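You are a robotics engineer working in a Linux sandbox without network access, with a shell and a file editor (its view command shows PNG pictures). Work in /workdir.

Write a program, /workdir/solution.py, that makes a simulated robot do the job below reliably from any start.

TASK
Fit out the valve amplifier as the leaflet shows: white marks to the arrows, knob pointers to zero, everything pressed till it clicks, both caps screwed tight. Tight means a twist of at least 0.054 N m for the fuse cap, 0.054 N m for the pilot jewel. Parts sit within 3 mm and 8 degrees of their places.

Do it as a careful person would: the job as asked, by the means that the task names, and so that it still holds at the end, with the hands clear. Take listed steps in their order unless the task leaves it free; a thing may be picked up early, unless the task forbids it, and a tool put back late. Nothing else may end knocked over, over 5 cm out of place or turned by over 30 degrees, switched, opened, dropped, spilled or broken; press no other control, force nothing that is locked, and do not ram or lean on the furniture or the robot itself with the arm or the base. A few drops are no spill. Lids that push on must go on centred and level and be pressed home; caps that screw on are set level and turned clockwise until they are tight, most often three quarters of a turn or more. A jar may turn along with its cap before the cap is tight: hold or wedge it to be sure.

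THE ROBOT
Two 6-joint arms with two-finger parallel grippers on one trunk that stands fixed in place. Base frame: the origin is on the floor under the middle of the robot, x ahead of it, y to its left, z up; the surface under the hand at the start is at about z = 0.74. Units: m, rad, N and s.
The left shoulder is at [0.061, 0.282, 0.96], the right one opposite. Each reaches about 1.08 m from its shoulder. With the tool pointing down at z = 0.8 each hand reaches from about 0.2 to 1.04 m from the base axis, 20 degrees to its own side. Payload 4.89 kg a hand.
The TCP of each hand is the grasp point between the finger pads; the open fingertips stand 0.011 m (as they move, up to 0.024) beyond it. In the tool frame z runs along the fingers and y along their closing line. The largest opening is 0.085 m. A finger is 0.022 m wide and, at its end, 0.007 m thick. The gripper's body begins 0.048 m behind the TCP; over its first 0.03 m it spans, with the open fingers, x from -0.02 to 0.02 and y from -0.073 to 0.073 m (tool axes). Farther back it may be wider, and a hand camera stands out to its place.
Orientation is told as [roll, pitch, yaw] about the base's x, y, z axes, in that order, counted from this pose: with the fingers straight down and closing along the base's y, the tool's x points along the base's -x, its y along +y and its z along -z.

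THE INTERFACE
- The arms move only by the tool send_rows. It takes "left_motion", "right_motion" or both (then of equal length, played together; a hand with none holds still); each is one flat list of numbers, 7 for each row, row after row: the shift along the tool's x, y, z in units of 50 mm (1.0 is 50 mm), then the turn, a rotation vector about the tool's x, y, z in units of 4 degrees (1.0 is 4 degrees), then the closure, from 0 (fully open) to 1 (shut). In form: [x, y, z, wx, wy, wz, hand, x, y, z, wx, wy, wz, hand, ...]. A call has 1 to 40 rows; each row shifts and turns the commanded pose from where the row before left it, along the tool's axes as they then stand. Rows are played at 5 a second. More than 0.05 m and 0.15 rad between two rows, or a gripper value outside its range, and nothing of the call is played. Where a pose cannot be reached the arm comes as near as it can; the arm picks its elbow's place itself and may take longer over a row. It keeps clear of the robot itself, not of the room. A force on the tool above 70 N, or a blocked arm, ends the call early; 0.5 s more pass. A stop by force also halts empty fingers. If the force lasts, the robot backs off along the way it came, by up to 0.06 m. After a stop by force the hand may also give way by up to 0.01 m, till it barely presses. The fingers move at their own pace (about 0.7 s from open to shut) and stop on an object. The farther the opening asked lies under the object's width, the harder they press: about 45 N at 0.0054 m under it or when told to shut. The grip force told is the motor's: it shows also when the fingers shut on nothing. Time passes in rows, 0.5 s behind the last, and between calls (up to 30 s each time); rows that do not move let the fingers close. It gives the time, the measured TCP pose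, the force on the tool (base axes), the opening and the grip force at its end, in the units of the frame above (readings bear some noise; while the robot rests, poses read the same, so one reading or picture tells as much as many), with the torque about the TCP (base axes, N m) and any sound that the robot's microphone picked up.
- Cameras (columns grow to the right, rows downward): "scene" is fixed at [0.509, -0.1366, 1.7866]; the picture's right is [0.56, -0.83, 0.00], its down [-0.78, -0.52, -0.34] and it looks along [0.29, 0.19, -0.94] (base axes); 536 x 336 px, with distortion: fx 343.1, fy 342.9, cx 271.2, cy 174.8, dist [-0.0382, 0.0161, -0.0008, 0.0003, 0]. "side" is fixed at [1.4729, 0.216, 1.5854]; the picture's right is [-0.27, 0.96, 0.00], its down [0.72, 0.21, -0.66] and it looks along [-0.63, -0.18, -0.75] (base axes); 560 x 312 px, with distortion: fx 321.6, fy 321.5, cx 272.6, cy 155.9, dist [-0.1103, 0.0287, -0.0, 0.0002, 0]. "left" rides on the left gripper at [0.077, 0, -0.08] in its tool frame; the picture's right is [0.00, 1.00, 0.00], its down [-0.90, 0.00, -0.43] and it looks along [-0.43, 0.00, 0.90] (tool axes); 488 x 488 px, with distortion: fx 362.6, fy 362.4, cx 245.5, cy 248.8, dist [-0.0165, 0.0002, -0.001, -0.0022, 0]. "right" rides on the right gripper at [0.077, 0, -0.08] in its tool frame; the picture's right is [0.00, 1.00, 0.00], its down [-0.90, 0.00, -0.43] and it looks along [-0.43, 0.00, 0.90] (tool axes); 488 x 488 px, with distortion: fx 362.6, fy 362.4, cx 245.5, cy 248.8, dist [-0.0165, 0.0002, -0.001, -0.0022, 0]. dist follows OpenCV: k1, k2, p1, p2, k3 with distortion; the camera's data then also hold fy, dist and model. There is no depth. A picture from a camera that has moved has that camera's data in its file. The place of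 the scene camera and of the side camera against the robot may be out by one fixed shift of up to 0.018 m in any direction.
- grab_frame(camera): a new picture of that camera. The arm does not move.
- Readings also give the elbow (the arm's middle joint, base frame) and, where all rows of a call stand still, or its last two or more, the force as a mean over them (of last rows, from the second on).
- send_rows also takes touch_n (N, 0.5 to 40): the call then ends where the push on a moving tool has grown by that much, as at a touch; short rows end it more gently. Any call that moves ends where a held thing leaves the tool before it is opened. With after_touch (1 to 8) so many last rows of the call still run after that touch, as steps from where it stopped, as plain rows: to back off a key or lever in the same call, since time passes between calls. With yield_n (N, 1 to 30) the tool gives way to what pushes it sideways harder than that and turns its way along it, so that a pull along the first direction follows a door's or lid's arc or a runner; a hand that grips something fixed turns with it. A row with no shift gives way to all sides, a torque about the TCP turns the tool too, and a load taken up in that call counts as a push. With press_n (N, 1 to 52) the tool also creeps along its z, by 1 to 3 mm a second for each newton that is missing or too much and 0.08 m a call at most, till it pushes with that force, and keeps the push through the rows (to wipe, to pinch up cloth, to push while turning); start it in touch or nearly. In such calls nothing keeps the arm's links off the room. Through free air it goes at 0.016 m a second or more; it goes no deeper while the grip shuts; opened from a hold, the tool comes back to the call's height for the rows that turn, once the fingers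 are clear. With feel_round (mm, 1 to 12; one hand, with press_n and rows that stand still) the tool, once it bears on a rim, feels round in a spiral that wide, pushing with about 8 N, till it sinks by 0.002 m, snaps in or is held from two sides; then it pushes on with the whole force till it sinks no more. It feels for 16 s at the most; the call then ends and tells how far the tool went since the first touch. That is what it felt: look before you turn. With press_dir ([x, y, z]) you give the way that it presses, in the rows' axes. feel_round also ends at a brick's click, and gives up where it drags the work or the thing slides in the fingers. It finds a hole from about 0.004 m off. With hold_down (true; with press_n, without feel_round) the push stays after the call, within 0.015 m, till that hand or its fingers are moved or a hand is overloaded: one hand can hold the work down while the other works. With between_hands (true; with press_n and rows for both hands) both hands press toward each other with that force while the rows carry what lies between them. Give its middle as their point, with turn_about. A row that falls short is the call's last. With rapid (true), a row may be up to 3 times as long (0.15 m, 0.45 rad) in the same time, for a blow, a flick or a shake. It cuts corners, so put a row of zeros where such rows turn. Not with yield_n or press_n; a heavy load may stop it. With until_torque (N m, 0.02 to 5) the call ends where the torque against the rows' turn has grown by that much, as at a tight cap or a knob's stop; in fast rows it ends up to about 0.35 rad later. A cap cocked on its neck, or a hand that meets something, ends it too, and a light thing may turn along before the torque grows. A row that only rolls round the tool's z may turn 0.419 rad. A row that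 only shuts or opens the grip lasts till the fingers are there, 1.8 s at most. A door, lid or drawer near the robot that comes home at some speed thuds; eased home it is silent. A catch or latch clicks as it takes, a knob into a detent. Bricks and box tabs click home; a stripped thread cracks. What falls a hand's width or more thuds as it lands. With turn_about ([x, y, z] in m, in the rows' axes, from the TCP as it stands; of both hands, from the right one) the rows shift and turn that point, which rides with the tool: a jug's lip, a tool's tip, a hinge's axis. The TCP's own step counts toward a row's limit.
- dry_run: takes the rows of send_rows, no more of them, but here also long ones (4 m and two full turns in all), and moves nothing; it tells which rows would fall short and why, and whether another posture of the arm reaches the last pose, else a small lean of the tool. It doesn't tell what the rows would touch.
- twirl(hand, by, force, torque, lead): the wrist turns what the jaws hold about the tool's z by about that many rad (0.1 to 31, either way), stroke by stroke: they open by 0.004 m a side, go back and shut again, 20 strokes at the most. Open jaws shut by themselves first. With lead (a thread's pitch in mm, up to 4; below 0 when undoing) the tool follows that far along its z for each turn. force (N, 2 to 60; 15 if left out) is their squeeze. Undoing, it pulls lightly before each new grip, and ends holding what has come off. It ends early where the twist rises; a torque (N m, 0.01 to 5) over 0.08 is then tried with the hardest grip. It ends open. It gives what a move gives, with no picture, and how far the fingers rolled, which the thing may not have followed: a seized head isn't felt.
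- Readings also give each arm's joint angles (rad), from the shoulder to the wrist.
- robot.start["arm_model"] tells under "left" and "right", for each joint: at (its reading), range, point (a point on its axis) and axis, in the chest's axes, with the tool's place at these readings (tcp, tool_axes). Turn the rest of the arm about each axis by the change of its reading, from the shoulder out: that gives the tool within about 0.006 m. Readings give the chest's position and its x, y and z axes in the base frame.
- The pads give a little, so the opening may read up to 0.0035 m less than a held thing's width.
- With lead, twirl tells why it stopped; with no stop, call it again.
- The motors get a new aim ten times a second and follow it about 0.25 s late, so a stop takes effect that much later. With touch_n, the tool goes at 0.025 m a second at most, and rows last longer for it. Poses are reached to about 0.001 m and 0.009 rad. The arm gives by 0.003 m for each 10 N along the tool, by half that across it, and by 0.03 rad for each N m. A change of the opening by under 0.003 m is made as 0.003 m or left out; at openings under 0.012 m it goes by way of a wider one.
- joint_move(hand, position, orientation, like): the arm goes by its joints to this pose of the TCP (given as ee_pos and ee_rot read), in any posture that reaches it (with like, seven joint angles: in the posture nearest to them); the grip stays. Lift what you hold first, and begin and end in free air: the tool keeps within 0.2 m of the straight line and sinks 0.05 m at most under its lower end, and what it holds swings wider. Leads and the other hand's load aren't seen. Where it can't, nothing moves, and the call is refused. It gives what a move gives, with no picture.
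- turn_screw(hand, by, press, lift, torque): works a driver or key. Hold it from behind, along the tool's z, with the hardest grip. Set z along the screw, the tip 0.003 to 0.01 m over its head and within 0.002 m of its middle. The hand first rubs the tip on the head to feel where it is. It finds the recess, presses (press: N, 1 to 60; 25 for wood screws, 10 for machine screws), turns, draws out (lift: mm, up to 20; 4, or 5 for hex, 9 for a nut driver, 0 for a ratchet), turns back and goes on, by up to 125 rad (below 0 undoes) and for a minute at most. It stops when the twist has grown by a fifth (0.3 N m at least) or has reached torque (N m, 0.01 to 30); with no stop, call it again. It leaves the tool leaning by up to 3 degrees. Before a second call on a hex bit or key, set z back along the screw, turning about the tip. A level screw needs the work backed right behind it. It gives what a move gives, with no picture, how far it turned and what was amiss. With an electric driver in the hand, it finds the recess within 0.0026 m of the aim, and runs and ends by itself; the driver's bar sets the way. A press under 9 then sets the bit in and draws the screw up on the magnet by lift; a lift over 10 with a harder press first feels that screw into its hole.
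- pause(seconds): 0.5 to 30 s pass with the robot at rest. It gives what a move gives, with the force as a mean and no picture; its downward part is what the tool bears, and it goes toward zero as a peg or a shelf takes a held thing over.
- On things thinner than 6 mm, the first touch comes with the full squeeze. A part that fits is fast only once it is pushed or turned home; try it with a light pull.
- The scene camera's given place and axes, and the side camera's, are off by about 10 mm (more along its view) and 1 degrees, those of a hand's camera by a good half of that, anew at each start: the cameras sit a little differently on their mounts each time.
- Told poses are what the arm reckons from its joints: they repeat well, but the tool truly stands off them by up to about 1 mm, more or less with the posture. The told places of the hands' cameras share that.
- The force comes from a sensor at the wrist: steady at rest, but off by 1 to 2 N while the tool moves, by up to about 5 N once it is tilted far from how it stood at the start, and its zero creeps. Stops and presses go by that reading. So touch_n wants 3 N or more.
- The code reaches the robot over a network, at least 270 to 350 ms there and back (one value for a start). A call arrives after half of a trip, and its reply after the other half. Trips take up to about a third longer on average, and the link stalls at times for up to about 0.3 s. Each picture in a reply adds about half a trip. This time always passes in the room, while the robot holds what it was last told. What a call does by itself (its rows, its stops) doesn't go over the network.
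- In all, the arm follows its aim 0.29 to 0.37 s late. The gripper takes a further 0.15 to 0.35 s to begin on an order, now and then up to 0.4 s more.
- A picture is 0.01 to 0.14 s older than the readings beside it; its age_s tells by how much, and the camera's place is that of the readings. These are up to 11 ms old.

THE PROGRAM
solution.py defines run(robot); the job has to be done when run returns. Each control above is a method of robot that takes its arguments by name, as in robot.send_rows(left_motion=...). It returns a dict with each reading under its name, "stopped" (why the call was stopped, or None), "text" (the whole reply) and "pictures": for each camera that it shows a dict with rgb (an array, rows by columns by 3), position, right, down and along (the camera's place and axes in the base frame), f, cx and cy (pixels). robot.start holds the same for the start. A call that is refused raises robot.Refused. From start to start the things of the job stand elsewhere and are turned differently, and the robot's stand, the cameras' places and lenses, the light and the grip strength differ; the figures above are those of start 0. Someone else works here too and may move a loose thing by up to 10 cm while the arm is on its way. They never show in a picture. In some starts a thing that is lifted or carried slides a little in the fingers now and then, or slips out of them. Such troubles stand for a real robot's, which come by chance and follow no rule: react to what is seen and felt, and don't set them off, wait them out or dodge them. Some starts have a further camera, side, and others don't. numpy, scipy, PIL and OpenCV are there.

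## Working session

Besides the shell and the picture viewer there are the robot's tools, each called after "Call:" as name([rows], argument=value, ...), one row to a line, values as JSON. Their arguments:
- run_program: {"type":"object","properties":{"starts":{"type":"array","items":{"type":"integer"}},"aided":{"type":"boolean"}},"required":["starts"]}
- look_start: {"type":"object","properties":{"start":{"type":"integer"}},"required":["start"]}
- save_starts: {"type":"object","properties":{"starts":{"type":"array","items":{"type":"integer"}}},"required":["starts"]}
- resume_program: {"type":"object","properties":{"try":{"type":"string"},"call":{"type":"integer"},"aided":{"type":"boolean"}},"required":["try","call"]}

Start 0 reads:
clock: 0.0
left_ee_pos: [0.6651, 0.2913, 1.0342]
left_ee_rot: [0.0, 0.0, -0.002]
left_wrist_force: [0.0, 0.0, 0.0]
left_torque: [0.0, 0.0, 0.0]
left_width: 0.0853
left_finger_force: 0.1
left_joint angles: [-0.009, 0.291, 0.0, 1.513, 1.805, 1.571, -0.009]
left_elbow: [0.183, 0.414, 1.367]
right_ee_pos: [0.6056, -0.3114, 1.0593]
right_ee_rot: [0.0, 0.0, -0.002]
right_wrist_force: [0.0, 0.0, 0.0]
right_torque: [0.0, 0.0, 0.0]
right_width: 0.0853
right_finger_force: 0.2
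right_joint angles: [-0.047, 0.133, 0.0, 1.642, 1.777, 1.571, -0.045]
right_elbow: [0.1162, -0.416, 1.381]
chest position: [0.0001, -0.0, 0.96]
chest axes: [[1.0, -0.0004, 0.0], [0.0004, 1.0, 0.0], [0.0, 0.0, 1.0]]
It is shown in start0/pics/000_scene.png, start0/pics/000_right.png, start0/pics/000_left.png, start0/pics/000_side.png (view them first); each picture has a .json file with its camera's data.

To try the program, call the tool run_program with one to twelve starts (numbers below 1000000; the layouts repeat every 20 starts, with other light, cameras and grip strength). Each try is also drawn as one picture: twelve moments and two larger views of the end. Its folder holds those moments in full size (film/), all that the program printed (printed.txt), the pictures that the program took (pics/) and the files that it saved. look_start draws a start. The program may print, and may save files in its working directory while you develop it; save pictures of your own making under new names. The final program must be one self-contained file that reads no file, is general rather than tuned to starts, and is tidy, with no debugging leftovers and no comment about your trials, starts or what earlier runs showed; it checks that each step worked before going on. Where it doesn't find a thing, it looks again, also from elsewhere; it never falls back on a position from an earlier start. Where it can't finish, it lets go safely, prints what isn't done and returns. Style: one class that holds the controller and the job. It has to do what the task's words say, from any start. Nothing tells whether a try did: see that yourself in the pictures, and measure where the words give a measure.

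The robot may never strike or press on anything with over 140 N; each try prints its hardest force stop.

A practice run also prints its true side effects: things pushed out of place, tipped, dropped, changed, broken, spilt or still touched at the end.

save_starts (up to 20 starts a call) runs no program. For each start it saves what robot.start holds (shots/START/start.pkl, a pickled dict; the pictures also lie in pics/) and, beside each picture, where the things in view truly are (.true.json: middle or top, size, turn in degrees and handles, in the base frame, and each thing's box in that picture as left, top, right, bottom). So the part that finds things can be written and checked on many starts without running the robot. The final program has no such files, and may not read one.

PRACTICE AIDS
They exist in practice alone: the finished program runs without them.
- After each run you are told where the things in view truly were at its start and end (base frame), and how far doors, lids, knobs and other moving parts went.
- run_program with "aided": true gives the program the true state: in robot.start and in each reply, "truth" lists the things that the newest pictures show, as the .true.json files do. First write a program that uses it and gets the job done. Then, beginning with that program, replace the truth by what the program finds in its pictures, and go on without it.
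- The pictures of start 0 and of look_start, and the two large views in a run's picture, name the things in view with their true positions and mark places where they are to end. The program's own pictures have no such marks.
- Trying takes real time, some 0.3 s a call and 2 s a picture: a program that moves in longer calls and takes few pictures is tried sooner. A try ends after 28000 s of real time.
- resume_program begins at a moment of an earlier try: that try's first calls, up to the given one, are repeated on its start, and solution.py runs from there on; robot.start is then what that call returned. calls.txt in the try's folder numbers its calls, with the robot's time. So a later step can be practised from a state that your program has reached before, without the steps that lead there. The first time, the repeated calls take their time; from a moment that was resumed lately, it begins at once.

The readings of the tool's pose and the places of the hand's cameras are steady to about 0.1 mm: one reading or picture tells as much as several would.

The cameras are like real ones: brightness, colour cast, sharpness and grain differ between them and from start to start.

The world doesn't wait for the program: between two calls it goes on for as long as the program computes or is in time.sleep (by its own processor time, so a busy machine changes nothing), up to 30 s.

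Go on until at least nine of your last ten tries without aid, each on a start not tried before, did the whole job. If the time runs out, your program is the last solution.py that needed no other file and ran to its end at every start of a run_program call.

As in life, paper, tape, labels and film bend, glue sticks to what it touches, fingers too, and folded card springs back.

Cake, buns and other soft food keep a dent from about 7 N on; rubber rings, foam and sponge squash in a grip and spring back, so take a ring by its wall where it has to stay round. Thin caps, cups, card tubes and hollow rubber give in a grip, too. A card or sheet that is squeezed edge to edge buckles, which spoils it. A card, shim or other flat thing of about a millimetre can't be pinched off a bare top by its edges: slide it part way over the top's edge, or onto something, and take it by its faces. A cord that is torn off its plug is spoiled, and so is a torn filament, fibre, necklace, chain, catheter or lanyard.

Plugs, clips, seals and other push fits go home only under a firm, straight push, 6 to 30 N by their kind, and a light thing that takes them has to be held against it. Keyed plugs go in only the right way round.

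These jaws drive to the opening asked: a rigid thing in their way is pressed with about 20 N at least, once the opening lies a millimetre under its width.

```bash
cd /workdir; ls -laR . | head -50; cat start0/pics/*.json; nproc; free -g; python3 -V
```

```text
.:
total 16
drwxr-xr-x  4 agent agent 4096 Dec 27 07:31 .
drwxr-xr-x 22 root  root  4096 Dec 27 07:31 ..
drwxr-xr-x  2 agent agent 4096 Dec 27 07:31 pics
drwxr-xr-x  3 agent agent 4096 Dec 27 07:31 start0

./pics:
total 8
drwxr-xr-x 2 agent agent 4096 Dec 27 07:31 .
drwxr-xr-x 4 agent agent 4096 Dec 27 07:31 ..

./start0:
total 12
drwxr-xr-x 3 agent agent 4096 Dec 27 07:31 .
drwxr-xr-x 4 agent agent 4096 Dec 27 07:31 ..
drwxr-xr-x 2 agent agent 4096 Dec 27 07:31 pics

./start0/pics:
total 1288
drwxr-xr-x 2 agent agent   4096 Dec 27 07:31 .
drwxr-xr-x 3 agent agent   4096 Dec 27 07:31 ..
-rw-r--r-- 1 agent agent    272 Jan  1  1970 000_left.json
-rw-r--r-- 1 agent agent 335884 Jan  1  1970 000_left.png
-rw-r--r-- 1 agent agent    275 Jan  1  1970 000_right.json
-rw-r--r-- 1 agent agent 324056 Jan  1  1970 000_right.png
-rw-r--r-- 1 agent agent    276 Jan  1  1970 000_scene.json
-rw-r--r-- 1 agent agent 306101 Jan  1  1970 000_scene.png
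-rw-r--r-- 1 agent agent    272 Jan  1  1970 000_side.json
-rw-r--r-- 1 agent agent 318194 Jan  1  1970 000_side.png
{"position": [0.5889, 0.2912, 1.1137], "right": [0.0002, 1.0, -0.0006], "down": [0.9024, 0.0, 0.4309], "along": [0.4309, -0.0006, -0.9024], "f": 362.6, "cx": 245.5, "cy": 248.8, "fy": 362.4, "dist": [-0.0165, 0.0002, -0.001, -0.0022, 0], "model": "radial", "age_s": 0.022}{"position": [0.5286, -0.3118, 1.1399], "right": [0.0003, 1.0, 0.0003], "down": [0.9023, -0.0003, 0.4309], "along": [0.4309, 0.0002, -0.9023], "f": 362.6, "cx": 245.5, "cy": 248.8, "fy": 362.4, "dist": [-0.0165, 0.0002, -0.001, -0.0022, 0], "model": "radial", "age_s": 0.049}{"position": [0.509, -0.1366, 1.7866], "right": [0.559, -0.8292, 0.0], "down": [-0.7784, -0.5248, -0.3445], "along": [0.2856, 0.1926, -0.9388], "f": 343.1, "cx": 271.2, "cy": 174.8, "fy": 342.9, "dist": [-0.0382, 0.0161, -0.0008, 0.0003, 0], "model": "radial", "age_s": 0.053}{"position": [1.4729, 0.216, 1.5854], "right": [-0.2731, 0.962, 0.0], "down": [0.7233, 0.2053, -0.6594], "along": [-0.6343, -0.1801, -0.7518], "f": 321.6, "cx": 272.6, "cy": 155.9, "fy": 321.5, "dist": [-0.1103, 0.0287, -0.0, 0.0002, 0], "model": "radial", "age_s": 0.042}2
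               total        used        free      shared  buff/cache   available
Mem:               3           0           3           0           0           3
Swap:              0           0           0
Python 3.13.15
```

View /workdir/start0/pics/000_scene.png

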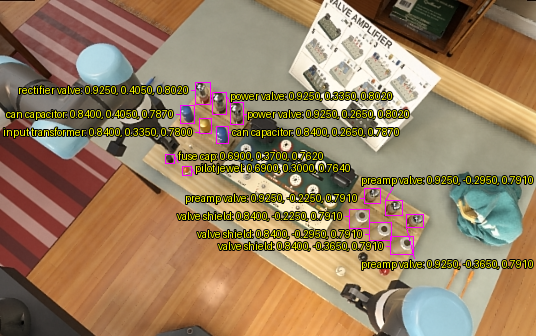

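View /workdir/start0/pics/000_right.png

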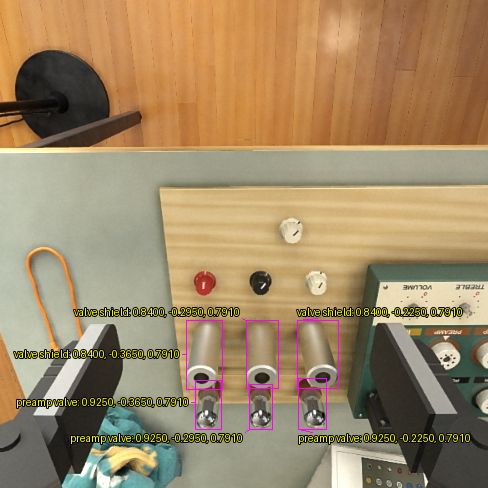

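View /workdir/start0/pics/000_left.png

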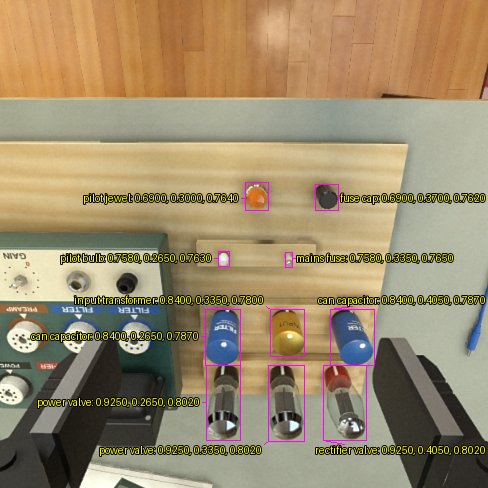

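View /workdir/start0/pics/000_side.png

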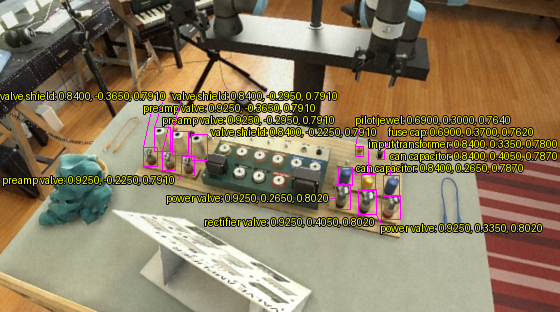

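Call:
save_starts(starts=[0,1,2,3,4,5,6,7,8,9,10,11,12,13,14,15,16,17,18,19])

```text
shots/0: start.pkl, pics/000_scene.true.json, pics/000_right.true.json, pics/000_left.true.json, pics/000_side.true.json
shots/1: start.pkl, pics/000_scene.true.json, pics/000_right.true.json, pics/000_left.true.json, pics/000_side.true.json
shots/2: start.pkl, pics/000_scene.true.json, pics/000_right.true.json, pics/000_left.true.json, pics/000_side.true.json
shots/3: start.pkl, pics/000_scene.true.json, pics/000_right.true.json, pics/000_left.true.json, pics/000_side.true.json
shots/4: start.pkl, pics/000_scene.true.json, pics/000_right.true.json, pics/000_left.true.json, pics/000_side.true.json
shots/5: start.pkl, pics/000_scene.true.json, pics/000_right.true.json, pics/000_left.true.json, pics/000_side.true.json
shots/6: start.pkl, pics/000_scene.true.json, pics/000_right.true.json, pics/000_left.true.json, pics/000_side.true.json
shots/7: start.pkl, pics/000_scene.true.json, pics/000_right.true.json, pics/000_left.true.json, pics/000_side.true.json
shots/8: start.pkl, pics/000_scene.true.json, pics/000_right.true.json, pics/000_left.true.json, pics/000_side.true.json
shots/9: start.pkl, pics/000_scene.true.json, pics/000_right.true.json, pics/000_left.true.json, pics/000_side.true.json
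shots/10: start.pkl, pics/000_scene.true.json, pics/000_right.true.json, pics/000_left.true.json, pics/000_side.true.json
shots/11: start.pkl, pics/000_scene.true.json, pics/000_right.true.json, pics/000_left.true.json, pics/000_side.true.json
shots/12: start.pkl, pics/000_scene.true.json, pics/000_right.true.json, pics/000_left.true.json, pics/000_side.true.json
shots/13: start.pkl, pics/000_scene.true.json, pics/000_right.true.json, pics/000_left.true.json, pics/000_side.true.json
shots/14: start.pkl, pics/000_scene.true.json, pics/000_right.true.json, pics/000_left.true.json, pics/000_side.true.json
shots/15: start.pkl, pics/000_scene.true.json, pics/000_right.true.json, pics/000_left.true.json, pics/000_side.true.json
shots/16: start.pkl, pics/000_scene.true.json, pics/000_right.true.json, pics/000_left.true.json, pics/000_side.true.json
shots/17: start.pkl, pics/000_scene.true.json, pics/000_right.true.json, pics/000_left.true.json, pics/000_side.true.json
shots/18: start.pkl, pics/000_scene.true.json, pics/000_right.true.json, pics/000_left.true.json, pics/000_side.true.json
shots/19: start.pkl, pics/000_scene.true.json, pics/000_right.true.json, pics/000_left.true.json, pics/000_side.true.json
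```

```bash
cd /workdir; ls -R shots/0 shots/1; for c in scene right left side; do echo == $c; cat shots/0/pics/000_$c.true.json; echo; done; python3 -c "
import pickle
d=pickle.load(open('shots/0/start.pkl','rb'))
for k,v in d.items():
    if k!='pictures': print(k,':',v)
for k,v in d['pictures'].items():
    print(k,{a:(b if a!='rgb' else b.shape) for a,b in v.items()})
"
```

```text
shots/0:
pics
start.pkl

shots/0/pics:
000_left.json
000_left.png
000_left.true.json
000_right.json
000_right.png
000_right.true.json
000_scene.json
000_scene.png
000_scene.true.json
000_side.json
000_side.png
000_side.true.json

shots/1:
pics
start.pkl

shots/1/pics:
000_left.json
000_left.png
000_left.true.json
000_right.json
000_right.png
000_right.true.json
000_scene.json
000_scene.png
000_scene.true.json
000_side.json
000_side.png
000_side.true.json
== scene
{"time_s": 0.0, "things": [{"name": "mains fuse", "centre": [0.758, 0.335, 0.765], "size": [0.006, 0.006, 0.032], "yaw": -90.0, "tilt": 0, "foot_top_z": [0.749, 0.781]}, {"name": "rectifier valve", "centre": [0.925, 0.405, 0.802], "size": [0.042, 0.041, 0.101], "yaw": -75.0, "tilt": 0, "foot_top_z": [0.752, 0.853], "box": [195, 82, 210, 104]}, {"name": "power valve", "centre": [0.925, 0.265, 0.802], "size": [0.037, 0.036, 0.101], "yaw": -75.0, "tilt": 0, "foot_top_z": [0.752, 0.853], "box": [230, 102, 243, 124]}, {"name": "power valve", "centre": [0.925, 0.335, 0.802], "size": [0.037, 0.036, 0.101], "yaw": -89.0, "tilt": 0, "foot_top_z": [0.752, 0.853], "box": [212, 92, 226, 114]}, {"name": "can capacitor", "centre": [0.84, 0.265, 0.787], "size": [0.034, 0.034, 0.071], "yaw": -101.0, "tilt": 0, "foot_top_z": [0.752, 0.823], "box": [216, 126, 228, 143]}, {"name": "can capacitor", "centre": [0.84, 0.405, 0.787], "size": [0.034, 0.034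, 0.071], "yaw": -112.0, "tilt": 0, "foot_top_z": [0.752, 0.823], "box": [180, 105, 194, 123]}, {"name": "input transformer", "centre": [0.84, 0.335, 0.78], "size": [0.034, 0.034, 0.057], "yaw": -96.0, "tilt": 0, "foot_top_z": [0.752, 0.809], "box": [199, 118, 211, 133]}, {"name": "preamp valve", "centre": [0.925, -0.225, 0.791], "size": [0.032, 0.032, 0.078], "yaw": -95.0, "tilt": 0, "foot_top_z": [0.752, 0.83], "box": [364, 188, 380, 203]}, {"name": "preamp valve", "centre": [0.925, -0.295, 0.791], "size": [0.032, 0.032, 0.078], "yaw": -113.0, "tilt": 0, "foot_top_z": [0.752, 0.83], "box": [385, 200, 402, 215]}, {"name": "preamp valve", "centre": [0.925, -0.365, 0.791], "size": [0.032, 0.032, 0.078], "yaw": -113.0, "tilt": 0, "foot_top_z": [0.752, 0.83], "box": [406, 214, 423, 227]}, {"name": "valve shield", "centre": [0.84, -0.225, 0.791], "size": [0.037, 0.036, 0.085], "yaw": -90.0, "tilt": 0, "foot_top_z": [0.749, 0.834], "box": [349, 209, 369, 228]}, {"name": "valve shield", "centre": [0.84, -0.295, 0.791], "size": [0.037, 0.036, 0.085], "yaw": -90.0, "tilt": 0, "foot_top_z": [0.749, 0.834], "box": [369, 222, 391, 240]}, {"name": "valve shield", "centre": [0.84, -0.365, 0.791], "size": [0.037, 0.036, 0.085], "yaw": -90.0, "tilt": 0, "foot_top_z": [0.749, 0.834], "box": [390, 236, 413, 254]}, {"name": "pilot bulb", "centre": [0.758, 0.265, 0.763], "size": [0.011, 0.011, 0.028], "yaw": -90.0, "tilt": 0, "foot_top_z": [0.749, 0.777]}, {"name": "fuse cap", "centre": [0.69, 0.37, 0.762], "size": [0.019, 0.019, 0.026], "yaw": -90.0, "tilt": 0, "foot_top_z": [0.749, 0.775], "box": [165, 154, 174, 163]}, {"name": "pilot jewel", "centre": [0.69, 0.3, 0.764], "size": [0.022, 0.023, 0.03], "yaw": -90.0, "tilt": 0, "foot_top_z": [0.749, 0.779], "box": [182, 166, 191, 175]}]}
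== right
{"time_s": 0.0, "things": [{"name": "mains fuse", "centre": [0.758, 0.335, 0.765], "size": [0.006, 0.006, 0.032], "yaw": -90.0, "tilt": 0, "foot_top_z": [0.749, 0.781]}, {"name": "rectifier valve", "centre": [0.925, 0.405, 0.802], "size": [0.042, 0.041, 0.101], "yaw": -75.0, "tilt": 0, "foot_top_z": [0.752, 0.853]}, {"name": "power valve", "centre": [0.925, 0.265, 0.802], "size": [0.037, 0.036, 0.101], "yaw": -75.0, "tilt": 0, "foot_top_z": [0.752, 0.853]}, {"name": "power valve", "centre": [0.925, 0.335, 0.802], "size": [0.037, 0.036, 0.101], "yaw": -89.0, "tilt": 0, "foot_top_z": [0.752, 0.853]}, {"name": "can capacitor", "centre": [0.84, 0.265, 0.787], "size": [0.034, 0.034, 0.071], "yaw": -101.0, "tilt": 0, "foot_top_z": [0.752, 0.823]}, {"name": "can capacitor", "centre": [0.84, 0.405, 0.787], "size": [0.034, 0.034, 0.071], "yaw": -112.0, "tilt": 0, "foot_top_z": [0.752, 0.823]}, {"name": "input transformer", "centre": [0.84, 0.335, 0.78], "size": [0.034, 0.034, 0.057], "yaw": -96.0, "tilt": 0, "foot_top_z": [0.752, 0.809]}, {"name": "preamp valve", "centre": [0.925, -0.225, 0.791], "size": [0.032, 0.032, 0.078], "yaw": -95.0, "tilt": 0, "foot_top_z": [0.752, 0.83], "box": [298, 378, 326, 429]}, {"name": "preamp valve", "centre": [0.925, -0.295, 0.791], "size": [0.032, 0.032, 0.078], "yaw": -113.0, "tilt": 0, "foot_top_z": [0.752, 0.83], "box": [249, 384, 272, 429]}, {"name": "preamp valve", "centre": [0.925, -0.365, 0.791], "size": [0.032, 0.032, 0.078], "yaw": -113.0, "tilt": 0, "foot_top_z": [0.752, 0.83], "box": [195, 380, 221, 429]}, {"name": "valve shield", "centre": [0.84, -0.225, 0.791], "size": [0.037, 0.036, 0.085], "yaw": -90.0, "tilt": 0, "foot_top_z": [0.749, 0.834], "box": [297, 320, 338, 388]}, {"name": "valve shield", "centre": [0.84, -0.295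, 0.791], "size": [0.037, 0.036, 0.085], "yaw": -90.0, "tilt": 0, "foot_top_z": [0.749, 0.834], "box": [246, 320, 278, 388]}, {"name": "valve shield", "centre": [0.84, -0.365, 0.791], "size": [0.037, 0.036, 0.085], "yaw": -90.0, "tilt": 0, "foot_top_z": [0.749, 0.834], "box": [186, 320, 222, 389]}, {"name": "pilot bulb", "centre": [0.758, 0.265, 0.763], "size": [0.011, 0.011, 0.028], "yaw": -90.0, "tilt": 0, "foot_top_z": [0.749, 0.777]}, {"name": "fuse cap", "centre": [0.69, 0.37, 0.762], "size": [0.019, 0.019, 0.026], "yaw": -90.0, "tilt": 0, "foot_top_z": [0.749, 0.775]}, {"name": "pilot jewel", "centre": [0.69, 0.3, 0.764], "size": [0.022, 0.023, 0.03], "yaw": -90.0, "tilt": 0, "foot_top_z": [0.749, 0.779]}]}
== left
{"time_s": 0.0, "things": [{"name": "mains fuse", "centre": [0.758, 0.335, 0.765], "size": [0.006, 0.006, 0.032], "yaw": -90.0, "tilt": 0, "foot_top_z": [0.749, 0.781], "box": [285, 252, 292, 267]}, {"name": "rectifier valve", "centre": [0.925, 0.405, 0.802], "size": [0.042, 0.041, 0.101], "yaw": -75.0, "tilt": 0, "foot_top_z": [0.752, 0.853], "box": [323, 365, 366, 440]}, {"name": "power valve", "centre": [0.925, 0.265, 0.802], "size": [0.037, 0.036, 0.101], "yaw": -75.0, "tilt": 0, "foot_top_z": [0.752, 0.853], "box": [206, 365, 240, 440]}, {"name": "power valve", "centre": [0.925, 0.335, 0.802], "size": [0.037, 0.036, 0.101], "yaw": -89.0, "tilt": 0, "foot_top_z": [0.752, 0.853], "box": [268, 365, 304, 441]}, {"name": "can capacitor", "centre": [0.84, 0.265, 0.787], "size": [0.034, 0.034, 0.071], "yaw": -101.0, "tilt": 0, "foot_top_z": [0.752, 0.823], "box": [205, 309, 240, 365]}, {"name": "can capacitor", "centre": [0.84, 0.405, 0.787], "size": [0.034, 0.034, 0.071], "yaw": -112.0, "tilt": 0, "foot_top_z": [0.752, 0.823], "box": [330, 309, 374, 365]},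 {"name": "input transformer", "centre": [0.84, 0.335, 0.78], "size": [0.034, 0.034, 0.057], "yaw": -96.0, "tilt": 0, "foot_top_z": [0.752, 0.809], "box": [270, 309, 304, 356]}, {"name": "preamp valve", "centre": [0.925, -0.225, 0.791], "size": [0.032, 0.032, 0.078], "yaw": -95.0, "tilt": 0, "foot_top_z": [0.752, 0.83]}, {"name": "preamp valve", "centre": [0.925, -0.295, 0.791], "size": [0.032, 0.032, 0.078], "yaw": -113.0, "tilt": 0, "foot_top_z": [0.752, 0.83]}, {"name": "preamp valve", "centre": [0.925, -0.365, 0.791], "size": [0.032, 0.032, 0.078], "yaw": -113.0, "tilt": 0, "foot_top_z": [0.752, 0.83]}, {"name": "valve shield", "centre": [0.84, -0.225, 0.791], "size": [0.037, 0.036, 0.085], "yaw": -90.0, "tilt": 0, "foot_top_z": [0.749, 0.834]}, {"name": "valve shield", "centre": [0.84, -0.295, 0.791], "size": [0.037, 0.036, 0.085], "yaw": -90.0, "tilt": 0, "foot_top_z": [0.749, 0.834]}, {"name": "valve shield", "centre": [0.84, -0.365, 0.791], "size": [0.037, 0.036, 0.085], "yaw": -90.0, "tilt": 0, "foot_top_z": [0.749, 0.834]}, {"name": "pilot bulb", "centre": [0.758, 0.265, 0.763], "size": [0.011, 0.011, 0.028], "yaw": -90.0, "tilt": 0, "foot_top_z": [0.749, 0.777], "box": [218, 251, 229, 266]}, {"name": "fuse cap", "centre": [0.69, 0.37, 0.762], "size": [0.019, 0.019, 0.026], "yaw": -90.0, "tilt": 0, "foot_top_z": [0.749, 0.775], "box": [315, 184, 338, 210]}, {"name": "pilot jewel", "centre": [0.69, 0.3, 0.764], "size": [0.022, 0.023, 0.03], "yaw": -90.0, "tilt": 0, "foot_top_z": [0.749, 0.779], "box": [245, 182, 268, 210]}]}
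== side
{"time_s": 0.0, "things": [{"name": "mains fuse", "centre": [0.758, 0.335, 0.765], "size": [0.006, 0.006, 0.032], "yaw": -90.0, "tilt": 0, "foot_top_z": [0.749, 0.781]}, {"name": "rectifier valve", "centre": [0.925, 0.405, 0.802], "size": [0.042, 0.041, 0.101], "yaw": -75.0, "tilt": 0, "foot_top_z": [0.752, 0.853], "box": [381, 195, 400, 219]}, {"name": "power valve", "centre": [0.925, 0.265, 0.802], "size": [0.037, 0.036, 0.101], "yaw": -75.0, "tilt": 0, "foot_top_z": [0.752, 0.853], "box": [335, 184, 350, 209]}, {"name": "power valve", "centre": [0.925, 0.335, 0.802], "size": [0.037, 0.036, 0.101], "yaw": -89.0, "tilt": 0, "foot_top_z": [0.752, 0.853], "box": [358, 189, 376, 214]}, {"name": "can capacitor", "centre": [0.84, 0.265, 0.787], "size": [0.034, 0.034, 0.071], "yaw": -101.0, "tilt": 0, "foot_top_z": [0.752, 0.823], "box": [338, 167, 352, 185]}, {"name": "can capacitor", "centre": [0.84, 0.405, 0.787], "size": [0.034, 0.034, 0.071], "yaw": -112.0, "tilt": 0, "foot_top_z": [0.752, 0.823], "box": [383, 175, 399, 196]}, {"name": "input transformer", "centre": [0.84, 0.335, 0.78], "size": [0.034, 0.034, 0.057], "yaw": -96.0, "tilt": 0, "foot_top_z": [0.752, 0.809], "box": [361, 174, 375, 190]}, {"name": "preamp valve", "centre": [0.925, -0.225, 0.791], "size": [0.032, 0.032, 0.078], "yaw": -95.0, "tilt": 0, "foot_top_z": [0.752, 0.83], "box": [181, 156, 194, 175]}, {"name": "preamp valve", "centre": [0.925, -0.295, 0.791], "size": [0.032, 0.032, 0.078], "yaw": -113.0, "tilt": 0, "foot_top_z": [0.752, 0.83], "box": [162, 151, 175, 170]}, {"name": "preamp valve", "centre": [0.925, -0.365, 0.791], "size": [0.032, 0.032, 0.078], "yaw": -113.0, "tilt": 0, "foot_top_z": [0.752, 0.83], "box": [143, 147, 157, 166]}, {"name": "valve shield", "centre": [0.84, -0.225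, 0.791], "size": [0.037, 0.036, 0.085], "yaw": -90.0, "tilt": 0, "foot_top_z": [0.749, 0.834], "box": [191, 134, 207, 160]}, {"name": "valve shield", "centre": [0.84, -0.295, 0.791], "size": [0.037, 0.036, 0.085], "yaw": -90.0, "tilt": 0, "foot_top_z": [0.749, 0.834], "box": [172, 131, 188, 155]}, {"name": "valve shield", "centre": [0.84, -0.365, 0.791], "size": [0.037, 0.036, 0.085], "yaw": -90.0, "tilt": 0, "foot_top_z": [0.749, 0.834], "box": [154, 127, 170, 151]}, {"name": "pilot bulb", "centre": [0.758, 0.265, 0.763], "size": [0.011, 0.011, 0.028], "yaw": -90.0, "tilt": 0, "foot_top_z": [0.749, 0.777]}, {"name": "fuse cap", "centre": [0.69, 0.37, 0.762], "size": [0.019, 0.019, 0.026], "yaw": -90.0, "tilt": 0, "foot_top_z": [0.749, 0.775], "box": [377, 151, 384, 159]}, {"name": "pilot jewel", "centre": [0.69, 0.3, 0.764], "size": [0.022, 0.023, 0.03], "yaw": -90.0, "tilt": 0, "foot_top_z": [0.749, 0.779], "box": [355, 146, 363, 156]}]}
stopped : None
text : clock: 0.0
left_ee_pos: [0.6651, 0.2913, 1.0342]
left_ee_rot: [0.0, 0.0, -0.002]
left_wrist_force: [0.0, 0.0, 0.0]
left_torque: [0.0, 0.0, 0.0]
left_width: 0.0853
left_finger_force: 0.1
left_joint angles: [-0.009, 0.291, 0.0, 1.513, 1.805, 1.571, -0.009]
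left_elbow: [0.183, 0.414, 1.367]
right_ee_pos: [0.6056, -0.3114, 1.0593]
right_ee_rot: [0.0, 0.0, -0.002]
right_wrist_force: [0.0, 0.0, 0.0]
right_torque: [0.0, 0.0, 0.0]
right_width: 0.0853
right_finger_force: 0.2
right_joint angles: [-0.047, 0.133, 0.0, 1.642, 1.777, 1.571, -0.045]
right_elbow: [0.1162, -0.416, 1.381]
chest position: [0.0001, -0.0, 0.96]
chest axes: [[1.0, -0.0004, 0.0], [0.0004, 1.0, 0.0], [0.0, 0.0, 1.0]]
clock : 0.0
left_ee_pos : [0.6651, 0.2913, 1.0342]
left_ee_rot : [0.0, 0.0, -0.002]
left_wrist_force : [0.0, 0.0, 0.0]
left_torque : [0.0, 0.0, 0.0]
left_width : 0.0853
left_finger_force : 0.1
left_joint angles : [-0.009, 0.291, 0.0, 1.513, 1.805, 1.571, -0.009]
left_elbow : [0.183, 0.414, 1.367]
right_ee_pos : [0.6056, -0.3114, 1.0593]
right_ee_rot : [0.0, 0.0, -0.002]
right_wrist_force : [0.0, 0.0, 0.0]
right_torque : [0.0, 0.0, 0.0]
right_width : 0.0853
right_finger_force : 0.2
right_joint angles : [-0.047, 0.133, 0.0, 1.642, 1.777, 1.571, -0.045]
right_elbow : [0.1162, -0.416, 1.381]
chest position : [0.0001, -0.0, 0.96]
chest axes : [[1.0, -0.0004, 0.0], [0.0004, 1.0, 0.0], [0.0, 0.0, 1.0]]
arm_model : {'left': {'at': [-0.00873, 0.29217, 0.0, 1.51285, 1.80537, 1.57045, -0.00942], 'range': [[-2.96706, 2.96706], [-1.65806, 1.95477], [0.0, 0.0], [0.03491, 2.86234], [-1.15192, 4.76475], [-2.96706, 2.96706], [-3.05433, 3.05433]], 'point': [[0.06, 0.42, 0.0], [0.0612, 0.282, 0.0], [0.0612, 0.282, 0.0], [0.1825, 0.4141, 0.407], [0.5638, 0.4174, 0.316], [0.5649, 0.2904, 0.316], [0.6649, 0.2913, 0.216]], 'axis': [[0.0, 0.0, -1.0], [-0.0088, 1.0, 0.0], [0.0, 0.0, 0.0], [-0.0088, 1.0, 0.0], [0.0088, -1.0, 0.0], [1.0, 0.0088, 0.0004], [-0.0004, 0.0003, 1.0]], 'slides': [False, False, False, False, False, False, False], 'tcp': [0.665, 0.2912, 0.074], 'tool_axes':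 [[-1.0, 0.0006, -0.0004], [0.0006, 1.0, -0.0003], [0.0004, -0.0003, -1.0]]}, 'right': {'at': [-0.04643, 0.13282, 0.0, 1.64323, 1.7764, 1.57045, -0.04573], 'range': [[-2.96706, 2.96706], [-1.65806, 1.95477], [0.0, 0.0], [0.03491, 2.86234], [-1.15192, 4.76475], [-2.96706, 2.96706], [-3.05433, 3.05433]], 'point': [[0.06, -0.42, 0.0], [0.0664, -0.2821, 0.0], [0.0664, -0.2821, 0.0], [0.1166, -0.4156, 0.4213], [0.4999, -0.4334, 0.3414], [0.5058, -0.3065, 0.3414], [0.6057, -0.3111, 0.2414]], 'axis': [[0.0, 0.0, 1.0], [0.0463, 0.9989, 0.0], [0.0, 0.0, 0.0], [0.0463, 0.9989, 0.0], [-0.0463, -0.9989, 0.0], [-0.9989, 0.0463, -0.0004], [0.0004, 0.0004, -1.0]], 'slides': [False, False, False, False, False, False, False], 'tcp': [0.6058, -0.3111, 0.0994], 'tool_axes': [[-1.0, 0.0006, -0.0004], [0.0006, 1.0, 0.0004], [0.0004, 0.0004, -1.0]]}}
scene {'position': array([ 0.509 , -0.1366,  1.7866]), 'right': array([ 0.559 , -0.8292,  0.    ]), 'down': array([-0.7784, -0.5248, -0.3445]), 'along': array([ 0.2856,  0.1926, -0.9388]), 'f': 343.1, 'cx': 271.2, 'cy': 174.8, 'fy': 342.9, 'dist': array([-0.0382,  0.0161, -0.0008,  0.0003,  0.    ]), 'model': 'radial', 'age_s': 0.053, 'rgb': (336, 536, 3)}
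right {'position': array([ 0.5286, -0.3118,  1.1399]), 'right': array([3.e-04, 1.e+00, 3.e-04]), 'down': array([ 9.023e-01, -3.000e-04,  4.309e-01]), 'along': array([ 4.309e-01,  2.000e-04, -9.023e-01]), 'f': 362.6, 'cx': 245.5, 'cy': 248.8, 'fy': 362.4, 'dist': array([-0.0165,  0.0002, -0.001 , -0.0022,  0.    ]), 'model': 'radial', 'age_s': 0.049, 'rgb': (488, 488, 3)}
left {'position': array([0.5889, 0.2912, 1.1137]), 'right': array([ 2.e-04,  1.e+00, -6.e-04]), 'down': array([0.9024, 0.    , 0.4309]), 'along': array([ 4.309e-01, -6.000e-04, -9.024e-01]), 'f': 362.6, 'cx': 245.5, 'cy': 248.8, 'fy': 362.4, 'dist': array([-0.0165,  0.0002, -0.001 , -0.0022,  0.    ]), 'model': 'radial', 'age_s': 0.022, 'rgb': (488, 488, 3)}
side {'position': array([1.4729, 0.216 , 1.5854]), 'right': array([-0.2731,  0.962 ,  0.    ]), 'down': array([ 0.7233,  0.2053, -0.6594]), 'along': array([-0.6343, -0.1801, -0.7518]), 'f': 321.6, 'cx': 272.6, 'cy': 155.9, 'fy': 321.5, 'dist': array([-0.1103,  0.0287, -0.    ,  0.0002,  0.    ]), 'model': 'radial', 'age_s': 0.042, 'rgb': (312, 560, 3)}
```

```bash
cd /workdir; mkdir -p v; cat > mont.py <<'E'
import pickle,numpy as np,cv2,sys
def load(s): return pickle.load(open(f'shots/{s}/start.pkl','rb'))
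if __name__=='__main__':
    for cam in ['scene','left','right']:
        for g in range(0,20,10 if cam!='scene' else 12):
            pass
    ims=[load(s)['pictures']['scene']['rgb'] for s in range(20)]
    for i,im in enumerate(ims): print(i,im.shape, list(load(i)['pictures'].keys()), load(i)['pictures']['left']['rgb'].shape,load(i)['pictures']['left']['f'])
    def grid(ims,nc):
        H=max(i.shape[0] for i in ims);W=max(i.shape[1] for i in ims)
        nr=(len(ims)+nc-1)//nc
        o=np.zeros((nr*H,nc*W,3),np.uint8)
        for k,i in enumerate(ims):
            o[k//nc*H:k//nc*H+i.shape[0],k%nc*W:k%nc*W+i.shape[1]]=i
        return o
    cv2.imwrite('v/scene_a.png',grid(ims[:12],3)[...,::-1])
    cv2.imwrite('v/scene_b.png',grid(ims[12:],3)[...,::-1])
    d=load(0)
    for c in ['scene','left','right','side']:
        cv2.imwrite(f'v/{c}0.png',cv2.resize(d['pictures'][c]['rgb'],None,fx=2.5,fy=2.5,interpolation=cv2.INTER_CUBIC)[...,::-1])
E
python3 mont.py
```

```text
0 (336, 536, 3) ['scene', 'right', 'left', 'side'] (488, 488, 3) 362.6
1 (336, 536, 3) ['scene', 'right', 'left', 'side'] (488, 488, 3) 362.6
2 (336, 536, 3) ['scene', 'right', 'left', 'side'] (488, 488, 3) 362.6
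3 (336, 536, 3) ['scene', 'right', 'left', 'side'] (488, 488, 3) 362.6
4 (336, 536, 3) ['scene', 'right', 'left', 'side'] (488, 488, 3) 362.6
5 (336, 536, 3) ['scene', 'right', 'left', 'side'] (488, 488, 3) 362.6
6 (336, 536, 3) ['scene', 'right', 'left', 'side'] (488, 488, 3) 362.6
7 (336, 536, 3) ['scene', 'right', 'left', 'side'] (488, 488, 3) 362.6
8 (336, 536, 3) ['scene', 'right', 'left', 'side'] (488, 488, 3) 362.6
9 (336, 536, 3) ['scene', 'right', 'left', 'side'] (488, 488, 3) 362.6
10 (336, 536, 3) ['scene', 'right', 'left', 'side'] (488, 488, 3) 362.6
11 (336, 536, 3) ['scene', 'right', 'left', 'side'] (488, 488, 3) 362.6
12 (336, 536, 3) ['scene', 'right', 'left', 'side'] (488, 488, 3) 362.6
13 (336, 536, 3) ['scene', 'right', 'left', 'side'] (488, 488, 3) 362.6
14 (336, 536, 3) ['scene', 'right', 'left', 'side'] (488, 488, 3) 362.6
15 (336, 536, 3) ['scene', 'right', 'left', 'side'] (488, 488, 3) 362.6
16 (336, 536, 3) ['scene', 'right', 'left', 'side'] (488, 488, 3) 362.6
17 (336, 536, 3) ['scene', 'right', 'left', 'side'] (488, 488, 3) 362.6
18 (336, 536, 3) ['scene', 'right', 'left', 'side'] (488, 488, 3) 362.6
19 (336, 536, 3) ['scene', 'right', 'left', 'side'] (488, 488, 3) 362.6
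```

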